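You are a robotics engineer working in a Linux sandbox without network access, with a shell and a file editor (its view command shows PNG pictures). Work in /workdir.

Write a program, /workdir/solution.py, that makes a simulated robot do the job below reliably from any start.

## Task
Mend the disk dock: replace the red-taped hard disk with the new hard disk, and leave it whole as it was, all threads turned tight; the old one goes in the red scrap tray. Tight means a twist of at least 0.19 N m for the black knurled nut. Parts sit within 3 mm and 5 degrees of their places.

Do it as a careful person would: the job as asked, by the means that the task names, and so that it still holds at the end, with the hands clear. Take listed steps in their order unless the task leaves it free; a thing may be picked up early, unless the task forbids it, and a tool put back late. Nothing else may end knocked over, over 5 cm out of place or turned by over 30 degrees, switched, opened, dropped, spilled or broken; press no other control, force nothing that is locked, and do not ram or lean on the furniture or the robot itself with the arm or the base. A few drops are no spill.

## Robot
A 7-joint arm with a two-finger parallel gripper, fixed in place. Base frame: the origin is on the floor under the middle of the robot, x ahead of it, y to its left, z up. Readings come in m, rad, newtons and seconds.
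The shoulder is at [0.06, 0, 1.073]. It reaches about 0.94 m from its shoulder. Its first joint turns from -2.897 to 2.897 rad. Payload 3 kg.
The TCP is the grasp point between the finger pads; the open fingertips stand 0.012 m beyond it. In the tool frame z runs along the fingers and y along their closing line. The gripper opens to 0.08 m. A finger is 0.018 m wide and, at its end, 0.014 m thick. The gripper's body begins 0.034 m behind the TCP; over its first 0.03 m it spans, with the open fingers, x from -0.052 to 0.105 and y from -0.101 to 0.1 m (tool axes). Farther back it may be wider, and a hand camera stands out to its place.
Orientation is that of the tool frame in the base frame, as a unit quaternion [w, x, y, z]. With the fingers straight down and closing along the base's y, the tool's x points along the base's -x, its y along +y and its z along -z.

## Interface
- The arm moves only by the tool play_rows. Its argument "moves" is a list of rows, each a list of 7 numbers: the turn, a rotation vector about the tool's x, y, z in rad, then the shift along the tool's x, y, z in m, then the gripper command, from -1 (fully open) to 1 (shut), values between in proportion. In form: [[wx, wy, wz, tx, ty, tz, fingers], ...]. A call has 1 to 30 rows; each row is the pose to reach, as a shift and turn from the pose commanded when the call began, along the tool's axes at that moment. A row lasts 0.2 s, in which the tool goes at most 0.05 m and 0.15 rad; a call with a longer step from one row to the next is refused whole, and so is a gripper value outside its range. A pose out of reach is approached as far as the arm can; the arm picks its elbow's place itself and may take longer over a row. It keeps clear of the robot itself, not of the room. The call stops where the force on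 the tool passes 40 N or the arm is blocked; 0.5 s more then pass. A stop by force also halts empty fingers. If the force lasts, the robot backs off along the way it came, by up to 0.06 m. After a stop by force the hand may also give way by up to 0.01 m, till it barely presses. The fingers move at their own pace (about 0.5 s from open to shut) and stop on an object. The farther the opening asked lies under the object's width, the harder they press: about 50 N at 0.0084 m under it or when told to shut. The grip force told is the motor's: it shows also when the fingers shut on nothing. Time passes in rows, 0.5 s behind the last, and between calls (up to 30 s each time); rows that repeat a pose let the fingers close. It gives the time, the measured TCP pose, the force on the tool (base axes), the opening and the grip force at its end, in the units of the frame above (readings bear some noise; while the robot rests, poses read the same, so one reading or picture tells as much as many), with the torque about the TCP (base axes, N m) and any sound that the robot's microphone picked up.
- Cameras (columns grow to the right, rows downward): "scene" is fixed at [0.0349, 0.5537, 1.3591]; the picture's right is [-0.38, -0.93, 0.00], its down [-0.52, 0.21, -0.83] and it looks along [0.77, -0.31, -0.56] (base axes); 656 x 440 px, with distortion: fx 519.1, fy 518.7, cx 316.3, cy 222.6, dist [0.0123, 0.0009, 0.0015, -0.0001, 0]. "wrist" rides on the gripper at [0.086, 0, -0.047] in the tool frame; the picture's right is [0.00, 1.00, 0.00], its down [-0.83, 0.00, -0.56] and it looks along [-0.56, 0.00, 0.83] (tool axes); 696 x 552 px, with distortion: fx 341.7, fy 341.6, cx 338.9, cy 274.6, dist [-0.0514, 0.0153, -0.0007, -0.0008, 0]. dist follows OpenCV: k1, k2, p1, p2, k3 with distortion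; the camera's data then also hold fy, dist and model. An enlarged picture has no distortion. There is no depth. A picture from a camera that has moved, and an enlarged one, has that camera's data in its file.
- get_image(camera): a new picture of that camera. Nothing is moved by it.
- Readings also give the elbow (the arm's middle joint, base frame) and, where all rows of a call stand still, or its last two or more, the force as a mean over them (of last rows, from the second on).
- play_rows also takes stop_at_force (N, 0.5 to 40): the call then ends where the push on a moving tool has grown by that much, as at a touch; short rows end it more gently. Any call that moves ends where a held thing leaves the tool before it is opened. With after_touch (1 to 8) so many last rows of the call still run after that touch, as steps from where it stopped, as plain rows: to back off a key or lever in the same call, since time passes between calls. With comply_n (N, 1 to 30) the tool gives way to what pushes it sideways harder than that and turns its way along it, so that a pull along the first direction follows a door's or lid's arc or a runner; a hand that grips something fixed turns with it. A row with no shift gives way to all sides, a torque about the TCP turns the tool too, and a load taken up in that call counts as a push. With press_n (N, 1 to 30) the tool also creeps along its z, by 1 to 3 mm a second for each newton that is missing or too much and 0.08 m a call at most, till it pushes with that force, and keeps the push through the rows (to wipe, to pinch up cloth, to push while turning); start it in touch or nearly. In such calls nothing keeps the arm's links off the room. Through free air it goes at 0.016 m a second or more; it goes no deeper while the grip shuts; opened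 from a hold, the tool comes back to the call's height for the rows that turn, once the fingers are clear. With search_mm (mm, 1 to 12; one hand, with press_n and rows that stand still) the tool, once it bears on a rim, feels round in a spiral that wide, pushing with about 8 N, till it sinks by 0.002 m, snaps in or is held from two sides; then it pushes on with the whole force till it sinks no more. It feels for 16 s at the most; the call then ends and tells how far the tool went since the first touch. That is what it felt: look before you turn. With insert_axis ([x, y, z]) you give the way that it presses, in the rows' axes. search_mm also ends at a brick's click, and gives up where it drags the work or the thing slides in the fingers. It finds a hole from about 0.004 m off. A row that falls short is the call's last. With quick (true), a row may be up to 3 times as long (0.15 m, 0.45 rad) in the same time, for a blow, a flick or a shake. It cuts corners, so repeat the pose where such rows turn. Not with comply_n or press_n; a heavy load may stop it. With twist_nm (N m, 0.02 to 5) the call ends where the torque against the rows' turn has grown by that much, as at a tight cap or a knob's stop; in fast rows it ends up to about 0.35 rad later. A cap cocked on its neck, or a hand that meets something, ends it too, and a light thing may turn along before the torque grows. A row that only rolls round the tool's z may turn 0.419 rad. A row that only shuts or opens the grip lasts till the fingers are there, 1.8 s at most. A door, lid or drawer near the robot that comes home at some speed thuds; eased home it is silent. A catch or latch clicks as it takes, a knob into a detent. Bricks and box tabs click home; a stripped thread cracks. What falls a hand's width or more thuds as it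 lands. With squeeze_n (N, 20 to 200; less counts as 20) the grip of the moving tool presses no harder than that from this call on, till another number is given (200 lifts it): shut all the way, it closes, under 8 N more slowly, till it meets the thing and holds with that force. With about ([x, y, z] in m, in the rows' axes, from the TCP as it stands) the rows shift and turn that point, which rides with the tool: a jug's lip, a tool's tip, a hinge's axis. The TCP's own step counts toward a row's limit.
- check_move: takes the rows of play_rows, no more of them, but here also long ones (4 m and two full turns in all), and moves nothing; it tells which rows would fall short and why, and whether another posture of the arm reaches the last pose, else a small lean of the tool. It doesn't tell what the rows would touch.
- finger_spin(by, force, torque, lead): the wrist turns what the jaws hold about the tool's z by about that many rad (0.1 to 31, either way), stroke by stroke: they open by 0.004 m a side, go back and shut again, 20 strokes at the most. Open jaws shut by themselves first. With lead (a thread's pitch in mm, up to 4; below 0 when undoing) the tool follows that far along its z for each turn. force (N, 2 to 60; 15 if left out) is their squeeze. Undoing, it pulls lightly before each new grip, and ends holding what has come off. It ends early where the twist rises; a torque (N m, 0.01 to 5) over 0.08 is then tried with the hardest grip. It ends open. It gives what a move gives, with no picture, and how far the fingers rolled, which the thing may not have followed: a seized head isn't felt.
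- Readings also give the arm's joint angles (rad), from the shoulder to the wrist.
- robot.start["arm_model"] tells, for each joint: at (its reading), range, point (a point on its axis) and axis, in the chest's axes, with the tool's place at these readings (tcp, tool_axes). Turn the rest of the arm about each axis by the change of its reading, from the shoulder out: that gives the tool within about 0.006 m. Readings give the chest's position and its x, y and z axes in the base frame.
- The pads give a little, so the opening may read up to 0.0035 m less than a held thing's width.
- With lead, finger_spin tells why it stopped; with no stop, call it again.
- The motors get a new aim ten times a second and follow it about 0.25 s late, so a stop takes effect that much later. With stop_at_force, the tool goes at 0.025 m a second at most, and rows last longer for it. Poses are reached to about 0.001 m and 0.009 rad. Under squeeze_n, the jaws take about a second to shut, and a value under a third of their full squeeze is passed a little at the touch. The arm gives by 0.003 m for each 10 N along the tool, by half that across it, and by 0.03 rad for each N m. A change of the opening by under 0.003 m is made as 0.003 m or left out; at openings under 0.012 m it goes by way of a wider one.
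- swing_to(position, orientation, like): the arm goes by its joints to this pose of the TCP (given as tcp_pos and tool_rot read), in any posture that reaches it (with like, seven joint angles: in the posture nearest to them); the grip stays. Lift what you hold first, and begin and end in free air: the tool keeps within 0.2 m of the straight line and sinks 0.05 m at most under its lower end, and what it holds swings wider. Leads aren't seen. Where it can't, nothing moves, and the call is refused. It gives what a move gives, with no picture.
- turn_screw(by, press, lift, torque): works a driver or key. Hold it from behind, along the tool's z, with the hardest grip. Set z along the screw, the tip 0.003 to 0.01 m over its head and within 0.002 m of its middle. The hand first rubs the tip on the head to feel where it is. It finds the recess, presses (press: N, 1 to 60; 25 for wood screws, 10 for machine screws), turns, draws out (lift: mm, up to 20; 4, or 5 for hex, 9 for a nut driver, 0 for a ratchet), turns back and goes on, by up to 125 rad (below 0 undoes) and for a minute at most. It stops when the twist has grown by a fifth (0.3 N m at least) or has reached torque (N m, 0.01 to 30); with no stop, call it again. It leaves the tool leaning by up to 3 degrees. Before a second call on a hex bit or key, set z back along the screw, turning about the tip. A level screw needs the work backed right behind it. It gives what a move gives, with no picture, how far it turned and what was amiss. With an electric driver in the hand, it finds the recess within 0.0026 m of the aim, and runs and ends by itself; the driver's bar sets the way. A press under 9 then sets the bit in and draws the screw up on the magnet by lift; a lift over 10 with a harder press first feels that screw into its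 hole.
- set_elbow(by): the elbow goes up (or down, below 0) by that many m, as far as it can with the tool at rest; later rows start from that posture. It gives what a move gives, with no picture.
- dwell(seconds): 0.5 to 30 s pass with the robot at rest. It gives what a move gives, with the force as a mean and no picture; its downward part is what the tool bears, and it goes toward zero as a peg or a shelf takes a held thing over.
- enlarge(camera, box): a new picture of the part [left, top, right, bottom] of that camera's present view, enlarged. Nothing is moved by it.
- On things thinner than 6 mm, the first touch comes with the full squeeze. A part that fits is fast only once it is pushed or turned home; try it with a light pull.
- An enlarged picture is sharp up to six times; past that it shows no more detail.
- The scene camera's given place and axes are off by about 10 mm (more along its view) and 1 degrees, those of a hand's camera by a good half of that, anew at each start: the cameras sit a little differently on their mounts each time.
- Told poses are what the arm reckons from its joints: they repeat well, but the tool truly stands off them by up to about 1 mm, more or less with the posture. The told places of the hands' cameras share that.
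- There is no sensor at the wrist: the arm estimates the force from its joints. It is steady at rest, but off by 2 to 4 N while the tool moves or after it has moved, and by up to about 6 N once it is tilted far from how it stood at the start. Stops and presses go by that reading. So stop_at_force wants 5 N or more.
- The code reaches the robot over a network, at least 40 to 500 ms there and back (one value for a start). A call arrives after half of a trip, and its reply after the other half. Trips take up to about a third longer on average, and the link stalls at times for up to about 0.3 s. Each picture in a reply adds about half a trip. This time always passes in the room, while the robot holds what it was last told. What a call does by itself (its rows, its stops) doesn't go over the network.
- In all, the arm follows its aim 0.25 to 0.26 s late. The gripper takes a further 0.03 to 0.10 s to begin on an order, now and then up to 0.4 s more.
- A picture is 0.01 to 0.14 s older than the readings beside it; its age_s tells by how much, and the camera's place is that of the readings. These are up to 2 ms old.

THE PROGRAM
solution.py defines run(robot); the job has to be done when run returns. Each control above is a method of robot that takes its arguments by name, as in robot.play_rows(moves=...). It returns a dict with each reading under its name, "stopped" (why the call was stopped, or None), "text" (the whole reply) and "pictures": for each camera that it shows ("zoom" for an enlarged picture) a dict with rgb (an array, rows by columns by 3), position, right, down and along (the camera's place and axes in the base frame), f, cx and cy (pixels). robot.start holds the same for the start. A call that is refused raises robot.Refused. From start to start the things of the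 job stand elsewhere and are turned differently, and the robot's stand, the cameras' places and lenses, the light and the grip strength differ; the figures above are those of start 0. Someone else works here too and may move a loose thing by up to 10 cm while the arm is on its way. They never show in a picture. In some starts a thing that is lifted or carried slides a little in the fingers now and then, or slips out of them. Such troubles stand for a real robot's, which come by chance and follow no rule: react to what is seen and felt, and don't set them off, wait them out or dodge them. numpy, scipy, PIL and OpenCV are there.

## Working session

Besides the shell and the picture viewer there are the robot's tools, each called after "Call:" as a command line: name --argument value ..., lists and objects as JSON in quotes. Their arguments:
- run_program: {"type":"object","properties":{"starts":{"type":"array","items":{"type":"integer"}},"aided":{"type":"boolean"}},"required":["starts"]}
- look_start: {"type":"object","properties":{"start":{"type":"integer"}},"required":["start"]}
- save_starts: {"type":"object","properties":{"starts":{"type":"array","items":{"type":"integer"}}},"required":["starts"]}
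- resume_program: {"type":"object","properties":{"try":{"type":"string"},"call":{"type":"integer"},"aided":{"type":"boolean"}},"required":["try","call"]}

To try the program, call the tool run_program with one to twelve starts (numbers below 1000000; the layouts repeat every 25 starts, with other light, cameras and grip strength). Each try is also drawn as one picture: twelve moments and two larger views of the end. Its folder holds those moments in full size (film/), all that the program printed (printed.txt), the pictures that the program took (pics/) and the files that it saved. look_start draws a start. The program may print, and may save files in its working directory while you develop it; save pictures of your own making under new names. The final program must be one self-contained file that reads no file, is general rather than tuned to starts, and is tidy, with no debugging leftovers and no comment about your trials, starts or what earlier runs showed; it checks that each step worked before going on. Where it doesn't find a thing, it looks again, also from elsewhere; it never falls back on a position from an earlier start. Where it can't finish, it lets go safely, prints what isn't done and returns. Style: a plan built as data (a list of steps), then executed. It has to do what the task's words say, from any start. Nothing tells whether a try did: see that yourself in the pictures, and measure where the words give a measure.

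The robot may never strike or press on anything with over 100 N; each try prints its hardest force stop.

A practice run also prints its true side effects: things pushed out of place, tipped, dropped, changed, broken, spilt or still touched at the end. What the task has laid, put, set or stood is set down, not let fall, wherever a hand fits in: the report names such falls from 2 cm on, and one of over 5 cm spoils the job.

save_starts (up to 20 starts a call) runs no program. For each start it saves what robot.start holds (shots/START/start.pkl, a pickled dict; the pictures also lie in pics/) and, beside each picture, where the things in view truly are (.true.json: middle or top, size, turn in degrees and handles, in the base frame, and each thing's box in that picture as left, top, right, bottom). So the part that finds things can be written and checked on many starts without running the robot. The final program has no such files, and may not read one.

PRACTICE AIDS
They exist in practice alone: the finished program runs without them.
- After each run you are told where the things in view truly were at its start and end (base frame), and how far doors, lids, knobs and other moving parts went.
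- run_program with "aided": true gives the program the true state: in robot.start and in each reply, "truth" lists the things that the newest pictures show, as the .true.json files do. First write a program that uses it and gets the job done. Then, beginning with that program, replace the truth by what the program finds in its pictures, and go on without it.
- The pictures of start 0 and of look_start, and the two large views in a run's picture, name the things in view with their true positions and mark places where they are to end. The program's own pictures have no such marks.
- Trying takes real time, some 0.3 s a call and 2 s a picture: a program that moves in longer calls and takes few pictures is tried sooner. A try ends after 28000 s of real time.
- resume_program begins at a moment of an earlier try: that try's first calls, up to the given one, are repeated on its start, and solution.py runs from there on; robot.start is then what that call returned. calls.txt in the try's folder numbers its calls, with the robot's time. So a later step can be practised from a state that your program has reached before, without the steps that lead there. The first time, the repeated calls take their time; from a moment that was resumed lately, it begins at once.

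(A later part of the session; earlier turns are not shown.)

```bash
cd /workdir && ls dev runs && cat dev/build.sh && cat dev/p1_geometry.py dev/p2_vision.py
```

```text
dev:
build.sh
lib0.py
m.jpg
m_scene_a.jpg
m_scene_b.jpg
m_wrist_a.jpg
m_wrist_b.jpg
mont.py
p1_geometry.py
p2_vision.py
p3_find.py
p4_arm.py
p5_job.py
p6_steps.py
recorder.py
tools.py

runs:
002_start1
004_start0
005_start0
006_start0
007_start0
008_start0
#!/bin/bash
# build.sh [final | <run folder> <call>]
cd /workdir; cat dev/p[0-9]_*.py > solution.py
if [ "$1" != final ]; then cat dev/recorder.py >> solution.py; fi
if [ -n "$2" ]; then echo "RESUME = ('/workdir/runs/$1', $2)" >> solution.py; fi
python3 -c "import solution"; rm -rf __pycache__
"""Mend the disk dock: swap the red-taped hard disk for the new one and close the dock again.

Things are found by their colour and then measured by fitting the edges of their known shapes to
pictures of the hand camera, whose mount is calibrated on the dock first. The job itself is the
list PLAN at the end of this file.
"""
from collections import namedtuple

import cv2
import numpy as np
from scipy import linalg, ndimage
from scipy.spatial.transform import Rotation

# ---------------------------------------------------------------------------------------------
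# Poses (4 x 4 matrices)
# ---------------------------------------------------------------------------------------------


def shift(x=0.0, y=0.0, z=0.0):
    pose = np.eye(4)
    pose[:3, 3] = x, y, z
    return pose


def turn(x=0.0, y=0.0, z=0.0):
    pose = np.eye(4)
    pose[:3, :3] = cv2.Rodrigues(np.array([x, y, z], float))[0]
    return pose


def nudge(six):
    """The pose of a shift (first three numbers) and a rotation vector (last three)."""
    return shift(*six[:3]) @ turn(*six[3:])


def upright(x, y, z, yaw):
    return shift(x, y, z) @ turn(z=yaw)


def inverse(pose):
    back = np.eye(4)
    back[:3, :3] = pose[:3, :3].T
    back[:3, 3] = -pose[:3, :3].T @ pose[:3, 3]
    return back


def apply(pose, points):
    return np.asarray(points, float) @ pose[:3, :3].T + pose[:3, 3]


def rotvec(pose):
    return Rotation.from_matrix(pose[:3, :3]).as_rotvec()


def yaw_of(pose):
    return np.arctan2(pose[1, 0], pose[0, 0])


def tilt_of(pose):
    return np.arccos(np.clip(pose[2, 2], -1, 1))


def wrap(angle):
    return (angle + np.pi) % (2 * np.pi) - np.pi


def apart(a, b):
    """Distance and angle between two poses."""
    return np.linalg.norm(a[:3, 3] - b[:3, 3]), np.linalg.norm(rotvec(inverse(a) @ b))


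def unit(vectors):
    return vectors / np.maximum(np.linalg.norm(vectors, axis=-1, keepdims=True), 1e-12)


def grid(xs, ys, zs):
    return np.stack(np.meshgrid(xs, ys, zs, indexing="ij"), -1).reshape(-1, 3)


# ---------------------------------------------------------------------------------------------
# Shapes: lists of solids that tell their visible edges, what they hide and how far away they are
# ---------------------------------------------------------------------------------------------


class Box:
    def __init__(self, low, high, fillet=0.0):
        low, high = np.array(low, float), np.array(high, float)
        self.middle, self.half = (low + high) / 2, np.abs(high - low) / 2
        self.fillet = fillet
        self.corners = self.skin(0.06)

    def edges(self, eye, spacing):
        """Yields the points along each edge that faces the eye, and the edge's direction."""
        core, axes, seen_from = self.half - self.fillet, np.eye(3), eye - self.middle
        for along, a, b in ((0, 1, 2), (1, 2, 0), (2, 0, 1)):
            count = int(np.clip(2 * core[along] / spacing, 3, 40))
            run = np.outer((np.arange(count) + 1) / (count + 1) * 2 - 1, axes[along] * core[along])
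            for side_a, side_b in ((1, 1), (1, -1), (-1, 1), (-1, -1)):
                faces = int(side_a * seen_from[a] > self.half[a]) + int(side_b * seen_from[b] > self.half[b])
                if faces == 0:
                    continue
                corner = side_a * core[a] * axes[a] + side_b * core[b] * axes[b]
                out = unit(side_a * axes[a] + side_b * axes[b])
                if faces == 1:
                    grazing = unit(np.cross(axes[along], corner - seen_from))
                    out = grazing * np.sign(grazing @ out)
                yield self.middle + corner + self.fillet * out + run, np.tile(axes[along], (count, 1))

    def hides(self, eye, points, grow):
        rays = points - eye
        rays = np.where(np.abs(rays) < 1e-9, 1e-9, rays)
        half = self.half + grow - 0.3 * self.fillet
        one, two = (self.middle - half - eye) / rays, (self.middle + half - eye) / rays
        enter, leave = np.minimum(one, two).max(1), np.maximum(one, two).min(1)
        return (enter < leave) & (enter < 1) & (leave > 0)

    def distance(self, points):
        over = np.abs(points - self.middle) - self.half
        return np.linalg.norm(np.maximum(over, 0), axis=1) + np.minimum(over.max(1), 0)

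    def skin(self, spacing):
        """Points all over the surface."""
        points = grid(*(np.linspace(-h, h, int(np.ceil(2 * h / spacing)) + 1) for h in self.half))
        return self.middle + points[(np.abs(points) > self.half - 1e-9).any(1)]


def ring(x, y, z, radius, spacing):
    """Points on a level circle, with their outward and their tangent directions."""
    angles = np.linspace(0, 2 * np.pi, int(np.clip(2 * np.pi * radius / spacing, 16, 48)), endpoint=False)
    out = np.column_stack([np.cos(angles), np.sin(angles), np.zeros_like(angles)])
    return np.array([x, y, z]) + radius * out, out, np.cross([0, 0, 1], out)


class Rod(Box):
    """An upright cylinder."""

    def __init__(self, x, radius, foot, top):
        super().__init__((x - radius, -radius, foot), (x + radius, radius, top))
        self.corners = np.vstack([ring(x, 0, z, radius, 1)[0] for z in (foot, top)])

    def edges(self, eye, spacing):
        radius, seen_from = self.half[0], eye - self.middle
        for end in (-1, 1):
            points, out, along = ring(*self.middle[:2], self.middle[2] + end * self.half[2], radius, spacing)
            seen = (out @ seen_from > radius) | (end * seen_from[2] > self.half[2])
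            yield points[seen], along[seen]
        away = np.hypot(*seen_from[:2])
        if away > 1.2 * radius:
            count = int(np.clip(2 * self.half[2] / spacing, 3, 20))
            run = np.outer((np.arange(count) + 1) / (count + 1) * 2 - 1, [0, 0, self.half[2]])
            for side in (-1, 1):
                angle = np.arctan2(seen_from[1], seen_from[0]) + side * np.arccos(radius / away)
                flank = self.middle + radius * np.array([np.cos(angle), np.sin(angle), 0])
                yield flank + run, np.tile([0.0, 0.0, 1.0], (count, 1))

    def hides(self, eye, points, grow):
        start, rays = eye - self.middle, points - eye
        rise = np.where(np.abs(rays[:, 2]) < 1e-9, 1e-9, rays[:, 2])
        one, two = (-self.half[2] - grow - start[2]) / rise, (self.half[2] + grow - start[2]) / rise
        enter, leave = np.maximum(np.minimum(one, two), 0), np.minimum(np.maximum(one, two), 1)
        nearest = np.clip(-(rays[:, :2] @ start[:2]) / ((rays[:, :2] ** 2).sum(1) + 1e-12), enter, leave)
        miss = np.linalg.norm(start[:2] + nearest[:, None] * rays[:, :2], axis=1)
        return (enter < leave) & (miss < self.half[0] + grow)


class Hole(Box):
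    """An upright round hole: only its two rims count."""

    def __init__(self, x, radius, foot, top):
        super().__init__((x - radius, -radius, foot), (x + radius, radius, top))

    def edges(self, eye, spacing):
        end = np.sign(eye[2] - self.middle[2])
        points, _, along = ring(*self.middle[:2], self.middle[2] + end * self.half[2], self.half[0], spacing)
        yield points, along

    def hides(self, eye, points, grow):
        return np.zeros(len(points), bool)


Thing = namedtuple("Thing", "shape pose")

# The nut, the bar and a disk have their origin in their middle; a disk's green board faces its +x.
# The dock, the holder and the tray have theirs on the bench; the dock's x runs along the bar.
NUT_HALF = np.array([0.0122, 0.0122, 0.009])
BAR_HALF = np.array([0.11, 0.014, 0.006])
DISK_HALF = np.array([0.0075, 0.035, 0.05])
SLOTS = (-0.066, -0.028, 0.028, 0.066)
PINS = (-0.1, 0.1)
SLOT_MOUTH, POST_TOP, PIN_TOP, STUD_TOP = 0.0545, 0.1146, 0.123, 0.1346
DISK_SEAT, BAR_SEAT, NUT_SEAT = 0.0642, 0.1206, 0.1356
HOLDER_SEAT, TRAY_FLOOR = 0.0562, 0.004


def disk_at(x, z):
    return Box((x, 0, z) - DISK_HALF, (x, 0, z) + DISK_HALF, fillet=0.001)


def bar_at(z):
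    holes = [Hole(x, 0.0036, z - BAR_HALF[2], z + BAR_HALF[2]) for x in (0.0, *PINS)]
    return [Box((0, 0, z) - BAR_HALF, (0, 0, z) + BAR_HALF)] + holes


def nut_at(z):
    return Rod(0, NUT_HALF[0], z - NUT_HALF[2], z + NUT_HALF[2])


NUT, BAR, DISK = [nut_at(0)], bar_at(0), [disk_at(0, 0)]
DOCK = ([Box((-0.11, -0.046, 0), (0.11, 0.046, SLOT_MOUTH)), Rod(0, 0.003, POST_TOP, STUD_TOP - 0.001)]
        + [Rod(x, 0.0046, SLOT_MOUTH, POST_TOP) for x in (0.0, *PINS)]
        + [Rod(x, 0.003, POST_TOP, PIN_TOP) for x in PINS])
WHOLE_DOCK = DOCK + [disk_at(x, DISK_SEAT) for x in SLOTS] + bar_at(BAR_SEAT) + [nut_at(NUT_SEAT)]
HOLDER = [Box((-0.0317, -0.0478, 0), (0.0317, 0.0478, 0.0035)),
          Box((-0.0127, -0.0402, 0.0035), (0.0127, 0.0402, 0.0333))]
FULL_HOLDER = HOLDER + [disk_at(0, HOLDER_SEAT)]
TRAY = [Box((-0.0625, -0.075, 0), (0.0625, 0.075, 0.03))]
HAND = [Box((-0.022, -0.103, -0.05), (0.022, 0.103, -0.034)), Box((-0.033, -0.103, -0.13), (0.033, 0.103, -0.05)),
        Box((0.06, -0.022, -0.085), (0.11, 0.022, -0.034)), Box((-0.055, -0.025, -0.1), (-0.03, 0.025, -0.055)),
        Box((-0.07, -0.07, -0.26), (0.07, 0.07, -0.125))]


def fingers(gap):
    """Both fingers in the tool's frame: the tips, and in steps their flaring roots."""
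    steps = ((0.009, 0.0, 0.014, -0.007, 0.012), (0.0095, 0.007, 0.018, -0.013, -0.007),
             (0.010, 0.009, 0.024, -0.022, -0.013), (0.011, 0.012, 0.030, -0.04, -0.022))
    return [Box((-x, side * (gap / 2 + inner), back), (x, side * (gap / 2 + outer), front))
            for side in (-1, 1) for x, inner, outer, back, front in steps]


def skin(shape, spacing=0.01):
    return np.vstack([solid.skin(spacing) for solid in shape])


def clearance(points, things):
    """The least distance from these points to these things."""
    return min((solid.distance(apply(inverse(pose), points)).min() for shape, pose in things for solid in shape),
               default=1.0)


# ---------------------------------------------------------------------------------------------
# Pictures, and fitting shapes to them
# ---------------------------------------------------------------------------------------------

# hue, its tolerance (degrees), least and most saturation
COLOURS = {"blue": (219, 14, 0.33, 1.0), "mat": (180, 22, 0.2, 1.0), "red": (2, 12, 0.55, 1.0),
           "pink": (341, 22, 0.16, 0.53)}


class View:
    """One picture, with the camera's told pose and the correction of its mount."""

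    def __init__(self, picture, mount=np.eye(4), in_front=()):
        self.rgb = np.ascontiguousarray(picture["rgb"], dtype=np.uint8)
        self.smooth = cv2.GaussianBlur(self.rgb.astype(np.float32), (0, 0), 0.7)
        self.told = shift(*picture["position"])
        axes = np.column_stack([picture["right"], picture["down"], picture["along"]])
        self.told[:3, :3] = Rotation.from_matrix(axes).as_matrix()
        self.focal = np.array([picture["f"], picture.get("fy", picture["f"])])
        self.centre = np.array([picture["cx"], picture["cy"]])
        self.dist = np.array(picture.get("dist", np.zeros(5)), float)
        self.mount, self.in_front = mount, list(in_front)

    @property
    def camera(self):
        return self.told @ self.mount

    def lens(self, points):
        """Pixels of points that are given in the camera's frame."""
        k1, k2, p1, p2, k3 = self.dist
        x, y = np.clip(points[:, :2] / np.maximum(points[:, 2:], 1e-4), -3, 3).T
        r2 = x * x + y * y
        gain = 1 + r2 * (k1 + r2 * (k2 + r2 * k3))
        bent = np.column_stack([x * gain + 2 * p1 * x * y + p2 * (r2 + 2 * x * x),
                                y * gain + 2 * p2 * x * y + p1 * (r2 + 2 * y * y)])
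        return bent * self.focal + self.centre

    def project(self, points):
        return self.lens(apply(inverse(self.camera), points))

    def on_level(self, pixels, z):
        """Where the rays of these pixels meet the height z."""
        matrix = np.array([[self.focal[0], 0, self.centre[0]], [0, self.focal[1], self.centre[1]], [0, 0, 1]])
        flat = cv2.undistortPoints(np.asarray(pixels, float).reshape(-1, 1, 2), matrix, self.dist)[:, 0]
        rays = np.column_stack([flat, np.ones(len(flat))]) @ self.camera[:3, :3].T
        eye = self.camera[:3, 3]
        return eye + rays * ((z - eye[2]) / np.minimum(rays[:, 2], -1e-3))[:, None]

    def framed(self, pixels, margin=3):
        return ((pixels > margin) & (pixels < np.array(self.rgb.shape[1::-1]) - 1 - margin)).all(1)

    def sees(self, points, things=(), grow=0.001):
        """Which points lie in the picture, hidden neither by the hand nor by these things."""
        seen = self.framed(self.project(points))
        for shape, pose in self.in_front + list(things):
            back = inverse(pose)
            eye, local = apply(back, self.camera[:3, 3]), apply(back, points)
            for solid in shape:
                seen &= ~solid.hides(eye, local, grow)
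        return seen

    def coloured(self, name):
        """The mask of the pixels that have this colour."""
        hue, tolerance, least, most = COLOURS[name]
        h, s, v = cv2.split(cv2.cvtColor(self.smooth / 255, cv2.COLOR_RGB2HSV))
        return (np.abs((h - hue + 180) % 360 - 180) < tolerance) & (s > least) & (s <= most) & (v > 0.12)

    def read(self, image, points):
        """The values of an image of this view's size at these points."""
        pixels = np.clip(np.rint(self.project(points)), 0, np.array(image.shape[1::-1]) - 1).astype(int)
        return image[pixels[:, 1], pixels[:, 0]]

    def silhouette(self, shape, pose):
        """One polygon for each solid of the shape."""
        local = [apply(inverse(self.camera) @ pose, solid.corners) for solid in shape]
        ahead = [points[points[:, 2] > 0.01] for points in local]
        return [cv2.convexHull(self.lens(points).astype(np.float32))[:, 0] for points in ahead if len(points) > 2]

    def covered(self, things):
        """The mask of the pixels that the hand or these things cover."""
        mask = np.zeros(self.rgb.shape[:2], np.uint8)
        for thing in self.in_front + list(things):
            for polygon in self.silhouette(*thing):
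                cv2.fillConvexPoly(mask, np.rint(polygon).astype(np.int32), 1)
        return cv2.dilate(mask, np.ones((7, 7))) > 0

    def outline(self, shape, pose, others=()):
        """Visible edge points of a shape (in its own frame), their pixels and normals in the picture."""
        eye = apply(inverse(pose), self.camera[:3, 3])
        spacing = 7 * np.linalg.norm(eye - shape[0].middle) / self.focal[0]
        points, along = (np.vstack(part) for part in
                         zip(*(edge for solid in shape for edge in solid.edges(eye, spacing))))
        seen = self.sees(apply(pose, points), others)
        for solid in shape:
            seen &= ~solid.hides(eye, points, -0.0002)
        points, along = points[seen], along[seen]
        pixels = self.project(apply(pose, points))
        tangent = unit(self.project(apply(pose, points + 1e-4 * along)) - pixels)
        return points, pixels, tangent[:, ::-1] * (1, -1)

    def edge_offsets(self, pixels, normals, reach):
        """How far along each normal the likeliest edge lies, and how distinct it is (0 to 1)."""
        steps = np.arange(-np.ceil(reach) - 1, np.ceil(reach) + 1.1, 0.5)
        profile = 0
        for aside in (-1.5, 0, 1.5):
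            at = (pixels + aside * normals[:, ::-1] * (1, -1))[:, None] + steps[:, None] * normals[:, None]
            profile = profile + cv2.remap(self.smooth, at.astype(np.float32), None, cv2.INTER_CUBIC,
                                          borderMode=cv2.BORDER_REPLICATE) / 3
        slope, steps = np.linalg.norm(profile[:, 2:] - profile[:, :-2], axis=2), steps[2:-2]
        before, here, after = slope[:, :-2], slope[:, 1:-1], slope[:, 2:]
        merit = np.sqrt(here) * ((here >= before) & (here > after)) * np.exp(-(steps / reach) ** 2)
        best = np.arange(len(pixels)), merit.argmax(1)
        bend = np.minimum(before[best] - 2 * here[best] + after[best], -1e-6)
        offsets = steps[best[1]] + 0.25 * np.clip((before[best] - after[best]) / bend, -1, 1)
        return offsets, np.clip((here[best] - 2.5) / 8, 0, 1) * (merit[best] > 0)

    def match(self, shape, pose, reach, others=()):
        """Pairs the edge points of a shape with edges in the picture."""
        points, pixels, normals = self.outline(shape, pose, others)
        if len(points) == 0:
            return Match(self, points, normals, np.zeros(0), np.zeros(0))
        offsets, weights = self.edge_offsets(pixels, normals, reach)
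        return Match(self, points, normals, (pixels * normals).sum(1) + offsets, weights)


class Match(namedtuple("Match", "view points normals targets weights")):
    def misses(self, camera, pose):
        pixels = self.view.lens(apply(inverse(camera) @ pose, self.points))
        return (pixels * self.normals).sum(1) - self.targets


def robust_steps(misses, weights, values, spread, scale):
    """Gauss-Newton steps that discount outliers; spread is how far each value may stray from zero.

    Also gives the share of the edges that agree with the result, in the direction where it is least.
    """
    prior = np.diag(spread ** -2.0)
    for _ in range(4):
        now = misses(values)
        slopes = np.column_stack([(misses(values + 1e-6 * step) - now) / 1e-6 for step in np.eye(len(values))])
        trusted = slopes.T * (weights / (1 + (now / scale) ** 2) ** 2)
        values = values - np.linalg.solve(trusted @ slopes + prior, trusted @ now + prior @ values)
    agreeing = (np.abs(misses(values)) < 1.5) & (weights > 0.05)
    shares = linalg.eigvalsh((slopes.T * agreeing) @ slopes + prior, slopes.T @ slopes + prior)
    return values, min(shares[0], agreeing.sum() / max(len(agreeing), 30))


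def resting(pose):
    """The spread for a thing that can only slide and turn on a level top."""
    vertical = np.arange(3) == np.abs(pose[2, :3]).argmax()
    return np.concatenate([np.where(vertical, 1e-6, 0.02), np.where(vertical, 0.3, 1e-6)])


FREE = np.array([0.02, 0.02, 0.01, 0.02, 0.02, 0.1])
WIDE, NARROW = (16, 12, 8, 5, 3, 2, 2), (6, 4, 3, 2, 2)


def fit(views, shape, guess, spread, reaches=WIDE, others=()):
    """The pose near the guess at which the shape's edges fit the pictures, and how well they do."""
    values, quality = np.zeros(6), 0.0
    for reach in reaches:
        matches = [view.match(shape, guess @ nudge(values), reach, others) for view in views]
        weights = np.concatenate([match.weights for match in matches])

        def misses(trial):
            return np.concatenate([match.misses(match.view.camera, guess @ nudge(trial)) for match in matches])

        values, quality = robust_steps(misses, weights, values, spread, reach / 2)
    return guess @ nudge(values), quality


def fit_mount(views, shape, poses):
    """The correction of the camera's mount, and the true pose of a thing that each view has at its own."""
    spread = np.array([0.006, 0.006, 0.006, 0.012, 0.012, 0.012, 0.05, 0.05, 0.02, 1e-6, 1e-6, 0.3])
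    values, quality = np.zeros(12), 0.0
    start = upright(*poses[0][:3, 3], yaw_of(poses[0]))
    for reach, scale in ((2, 30), (5, 3), (3, 1.5), (2, 1), (2, 1)):
        matches = [view.match(shape, pose, reach) for view, pose in zip(views, poses)]
        weights = np.concatenate([match.weights for match in matches])

        def misses(trial):
            mount, pose = nudge(trial[:6]), start @ nudge(trial[6:])
            return np.concatenate([match.misses(match.view.told @ mount, pose) for match in matches])

        values, quality = robust_steps(misses, weights, values, spread, scale)
        poses = [start @ nudge(values[6:])] * len(views)
        for view in views:
            view.mount = nudge(values[:6])
    return nudge(values[:6]), poses[0], quality
```

```bash
cd /workdir && cat dev/p3_find.py dev/p4_arm.py
```

```text
def blobs(mask):
    """Yields the masks of the largest patches of a mask; patches that nearly touch count as one."""
    mask = cv2.morphologyEx(mask.astype(np.uint8), cv2.MORPH_OPEN, np.ones((3, 3)))
    _, labels, stats, _ = cv2.connectedComponentsWithStats(cv2.dilate(mask, np.ones((5, 5))))
    for label in 1 + np.argsort(-stats[1:, cv2.CC_STAT_AREA])[:12]:
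        yield (labels == label) & (mask > 0)


def slide_onto(view, votes, shape, pose):
    """Slides a shape on its level to where its silhouette gathers most votes; gives pose, votes and area."""
    polygons = [polygon / 2 for polygon in view.silhouette(shape, pose)]
    if not polygons:
        return pose, 0.0, 1.0
    corner = np.floor(np.vstack(polygons).min(0))
    size = np.minimum(np.ceil(np.vstack(polygons).max(0) - corner).astype(int) + 1, 600)
    stencil = np.zeros(size[::-1], np.uint8)
    for polygon in polygons:
        cv2.fillConvexPoly(stencil, np.rint((polygon - corner) * 8).astype(np.int32), 1, shift=3)
    play = int(size.max() // 3 + 2)
    around = cv2.warpAffine(votes, np.column_stack([np.eye(2), play - corner]), tuple(size + 2 * play))
    sums = cv2.matchTemplate(around, stencil.astype(np.float32), cv2.TM_CCORR)
    _, most, _, at = cv2.minMaxLoc(sums)
    middle = apply(pose, [shape[0].middle])
    moved = view.on_level(view.project(middle) + 2 * (np.array(at) - play), middle[0, 2])
    return shift(*(moved - middle)[0]) @ pose, 4 * most, 4.0 * stencil.sum()


def candidates(view, mask, unknown, shape, rests):
    """Poses at which the shape would explain a patch of the mask, with their scores, the best first.

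    rests are the poses that the shape may have when it is at x = y = 0; unknown pixels have no say.
    """
    votes = np.where(mask, 1, np.where(unknown, 0, -1)).astype(np.float32)[::2, ::2]
    found = []
    for blob in blobs(mask):
        pixel, size, tried = np.argwhere(blob).mean(0)[::-1], blob.sum(), []
        for rest in rests:
            x, y, _ = view.on_level([pixel], apply(rest, shape[0].middle)[2])[0]
            if np.hypot(x, y) > 1.15:
                break
            pose, _, area = slide_onto(view, votes, shape, shift(x, y) @ rest)
            if 0.15 * area < size < 2.5 * area:
                pose, gathered, area = slide_onto(view, votes, shape, pose)
                tried.append((gathered / max(area, size), pose))
        found += sorted(tried, key=lambda pair: -pair[0])[:3]
    return sorted((pair for pair in found if pair[0] > 0.15), key=lambda pair: -pair[0])


def turned_rests(z, lying=np.eye(4), count=18):
    return [upright(0, 0, z, yaw) @ lying for yaw in np.linspace(0, np.pi, count, endpoint=False)]


def facing_like(pose, model):
    """The pose or its half turn about its own z, whichever is closer to the model."""
    return pose if pose[:3, 0] @ model[:3, 0] >= 0 else pose @ turn(z=np.pi)


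def board_side(views, disks, things):
    """+1 or -1: on which x face of these disks the views show the green board; 0 if they don't tell."""
    green = {}
    for side in (1, -1):
        patch = grid([side * (DISK_HALF[0] + 0.0005)], np.linspace(-0.026, 0.026, 14), (-0.0075, -0.012, -0.02))
        points = np.vstack([apply(disk, patch) for disk in disks])
        r, g, b = np.vstack([view.read(view.smooth, points[view.sees(points, things, 0)]) for view in views]).T
        if len(g) >= 12:
            green[side] = np.mean(g - np.maximum(r, b) > 0.13 * g + 1)
    sure = [side for side in green if green[side] > 0.3 + green.get(-side, 0)]
    bare = [side for side in green if green[side] < 0.05]
    return sure[0] if sure else -bare[0] if len(bare) == len(green) == 1 else 0


class MatMap:
    """A map from above of where the pictures show bare mat."""

    CELL, CELLS = 0.005, 241

    def __init__(self, views, things, middle):
        self.origin = middle[:2] - self.CELL * (self.CELLS // 2)
        steps = self.CELL * np.arange(self.CELLS)
        self.points = grid(self.origin[0] + steps, self.origin[1] + steps, [middle[2]])
        bare, seen = np.zeros((2, len(self.points)), bool)
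        for view in views:
            in_sight = view.framed(view.project(self.points)) & ~view.read(view.covered(things), self.points)
            seen |= in_sight
            bare |= in_sight & view.read(view.coloured("mat"), self.points)
        self.bare = ndimage.binary_closing(ndimage.binary_opening(self.square(bare), iterations=2))
        labels, _ = ndimage.label(self.bare | (self.distance_to(things) < 0.02))
        self.bare &= labels == labels[self.CELLS // 2, self.CELLS // 2]
        whole = np.zeros(self.bare.shape, np.uint8)
        if self.bare.any():
            cv2.fillConvexPoly(whole, cv2.convexHull(np.argwhere(self.bare)[:, ::-1].astype(np.int32)), 1)
        self.whole = whole > 0
        taken = ndimage.binary_erosion(self.whole, iterations=3) & self.square(seen) & ~self.bare
        self.strange = ndimage.binary_opening(taken & (self.distance_to(things) > 0.02), iterations=2)

    def square(self, values):
        return values.reshape(self.CELLS, self.CELLS)

    def distance_to(self, things):
        """For each cell, how far away the nearest of these things stands."""
        under = np.zeros((self.CELLS, self.CELLS), np.uint8)
        for shape, pose in things:
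            corners = apply(pose, np.vstack([solid.corners for solid in shape]))
            cells = np.rint((corners[:, :2] - self.origin) / self.CELL).astype(np.int32)
            cv2.fillConvexPoly(under, cv2.convexHull(cells[:, ::-1].copy()), 1)
        return self.distance_from(under > 0)

    def distance_from(self, cells):
        return ndimage.distance_transform_edt(~cells) * self.CELL if cells.any() else np.ones(cells.shape)

    def read(self, values, points):
        cells = np.clip(np.rint((points[..., :2] - self.origin) / self.CELL), 0, self.CELLS - 1).astype(int)
        return values[cells[..., 0], cells[..., 1]]


# ---------------------------------------------------------------------------------------------
# The arm
# ---------------------------------------------------------------------------------------------

SHOULDER = np.array([0.06, 0.0, 1.073])
STRETCH = 0.71                      # the most that is asked of the arm, from shoulder to wrist
WRIST_BACK, WRIST_ASIDE = 0.207, 0.088
ROLL_MIDDLE, ROLL_PLAY = -0.785, 2.55
CAMERA = shift(0.086, 0, -0.047) @ turn(y=-0.5966) @ turn(z=np.pi / 2)
DOWN = turn(x=np.pi)
FULLY_OPEN = 0.08


class Trouble(Exception):
    """A step did not work."""


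def pointing_down(position, heading, lean=0.0):
    """A tool pose with the camera's side towards the heading; the fingers lean away from that side."""
    return upright(*position, heading) @ DOWN @ turn(y=-lean)


def raised(pose, by):
    return shift(z=by) @ pose


def bearing(position):
    return np.arctan2(position[1] - SHOULDER[1], position[0] - SHOULDER[0])


def posture(tool):
    """How far the arm is stretched at this tool pose, and its last joint's angle from mid-range."""
    local = apply(inverse(tool), SHOULDER) + (0, 0, WRIST_BACK)
    stretch = np.hypot(np.hypot(local[0], local[1]) - WRIST_ASIDE, local[2])
    return stretch, wrap(-np.arctan2(local[1], local[0]) - ROLL_MIDDLE)


def reachable(tool):
    stretch, roll = posture(tool)
    return stretch <= STRETCH and abs(roll) <= ROLL_PLAY


def drawn_in(tool):
    """The pose, brought towards the shoulder as far as the arm's length demands."""
    inward = unit((SHOULDER - tool[:3, 3]) * (1, 1, 0))
    for _ in range(200):
        if posture(tool)[0] <= STRETCH:
            break
        tool = shift(*0.003 * inward) @ tool
    return tool


def swing_and_heading(tool):
    """An orientation as a swing of the fingers from straight down and a heading."""
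    axis = np.cross((0, 0, -1), tool[:3, 2])
    swing = unit(axis) * np.arctan2(np.linalg.norm(axis), -tool[2, 2])
    return swing, yaw_of(turn(*-swing) @ tool)


class Arm:
    """Moves the tool between poses, all in the frame in which the hand camera's place is told."""

    def __init__(self, robot):
        self.robot = robot
        self.mount, self.offset = np.eye(4), np.zeros(3)
        self.opening, self.held_width = robot.start["finger_gap"], None
        self.reading = self.tool = None
        self.note(robot.start)
        self.view(robot.start["pictures"]["wrist"])

    @property
    def gap(self):
        return self.reading["finger_gap"]

    @property
    def force(self):
        return np.array(self.reading.get("mean force", self.reading["ft_force"]), float)

    def note(self, reading):
        """Takes in the reply of a move; tells why it stopped, if it did."""
        self.reading = reading
        w, x, y, z = reading["tool_rot"]
        self.tool = shift(*(reading["tcp_pos"] + self.offset))
        self.tool[:3, :3] = Rotation.from_quat([x, y, z, w]).as_matrix()
        return reading["stopped"] or ""

    def view(self, picture):
        view = View(picture, self.mount)
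        self.tool = view.told @ inverse(CAMERA)
        self.offset = self.tool[:3, 3] - self.reading["tcp_pos"]
        view.in_front = [Thing(fingers(self.gap), self.tool)]
        return view

    def look(self):
        return self.view(self.robot.get_image(camera="wrist")["pictures"]["wrist"])

    def has_lost_hold(self):
        return self.held_width is not None and self.gap < self.held_width - 0.005

    def play(self, poses, **options):
        steps = [inverse(self.tool) @ pose for pose in poses]
        rows = [[*map(float, rotvec(step)), *map(float, step[:3, 3]), float(1 - 2 * self.opening / FULLY_OPEN)]
                for step in steps]
        stopped = self.note(self.robot.play_rows(moves=rows, **options))
        if self.has_lost_hold():
            raise Trouble("it slipped out of the fingers")
        return stopped

    def path(self, target, pace):
        """Poses on the straight way to the target, turning the way round that the last joint allows."""
        (swing, heading), (end_swing, end_heading) = swing_and_heading(self.tool), swing_and_heading(target)
        here, there = self.tool[:3, 3], target[:3, 3]
        roll = self.reading["joint angles"][6] - ROLL_MIDDLE
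        expected = wrap(bearing(there) - bearing(here)) - (posture(target)[1] - roll)
        spin = expected + wrap(end_heading - heading - expected)
        turning = abs(spin) + np.linalg.norm(end_swing - swing)
        count = int(max(np.linalg.norm(there - here) / pace, turning / 0.14)) + 1
        return [shift(*(here + share * (there - here))) @ turn(*(swing + share * (end_swing - swing)))
                @ turn(z=heading + share * spin) @ DOWN for share in np.arange(1, count + 1) / count]

    def move(self, target, pace=0.035):
        """Goes straight through free air, and makes sure that it has arrived."""
        for _ in range(8):
            poses = self.path(target, pace)
            stopped = self.play(poses[:20])
            if stopped:
                raise Trouble(f"the arm was {stopped}")
            distance, angle = apart(self.tool, target)
            if len(poses) <= 20 and distance < 0.004 and angle < 0.03:
                return
        raise Trouble("the arm does not reach where it should")

    def feel(self, target, force, pace=0.005):
        """Goes straight till the target or a touch; tells how far short it has stayed."""
        poses = self.path(target, max(pace, apart(self.tool, target)[0] / 25))
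        self.play(poses, stop_at_force=force)
        return apart(self.tool, target)[0]

    def open(self, gap):
        self.opening, self.held_width = gap, None
        self.play([self.tool] * 2)

    def shut(self, squeeze=200):
        self.opening = 0.0
        self.play([self.tool] * 3, squeeze_n=squeeze)
```

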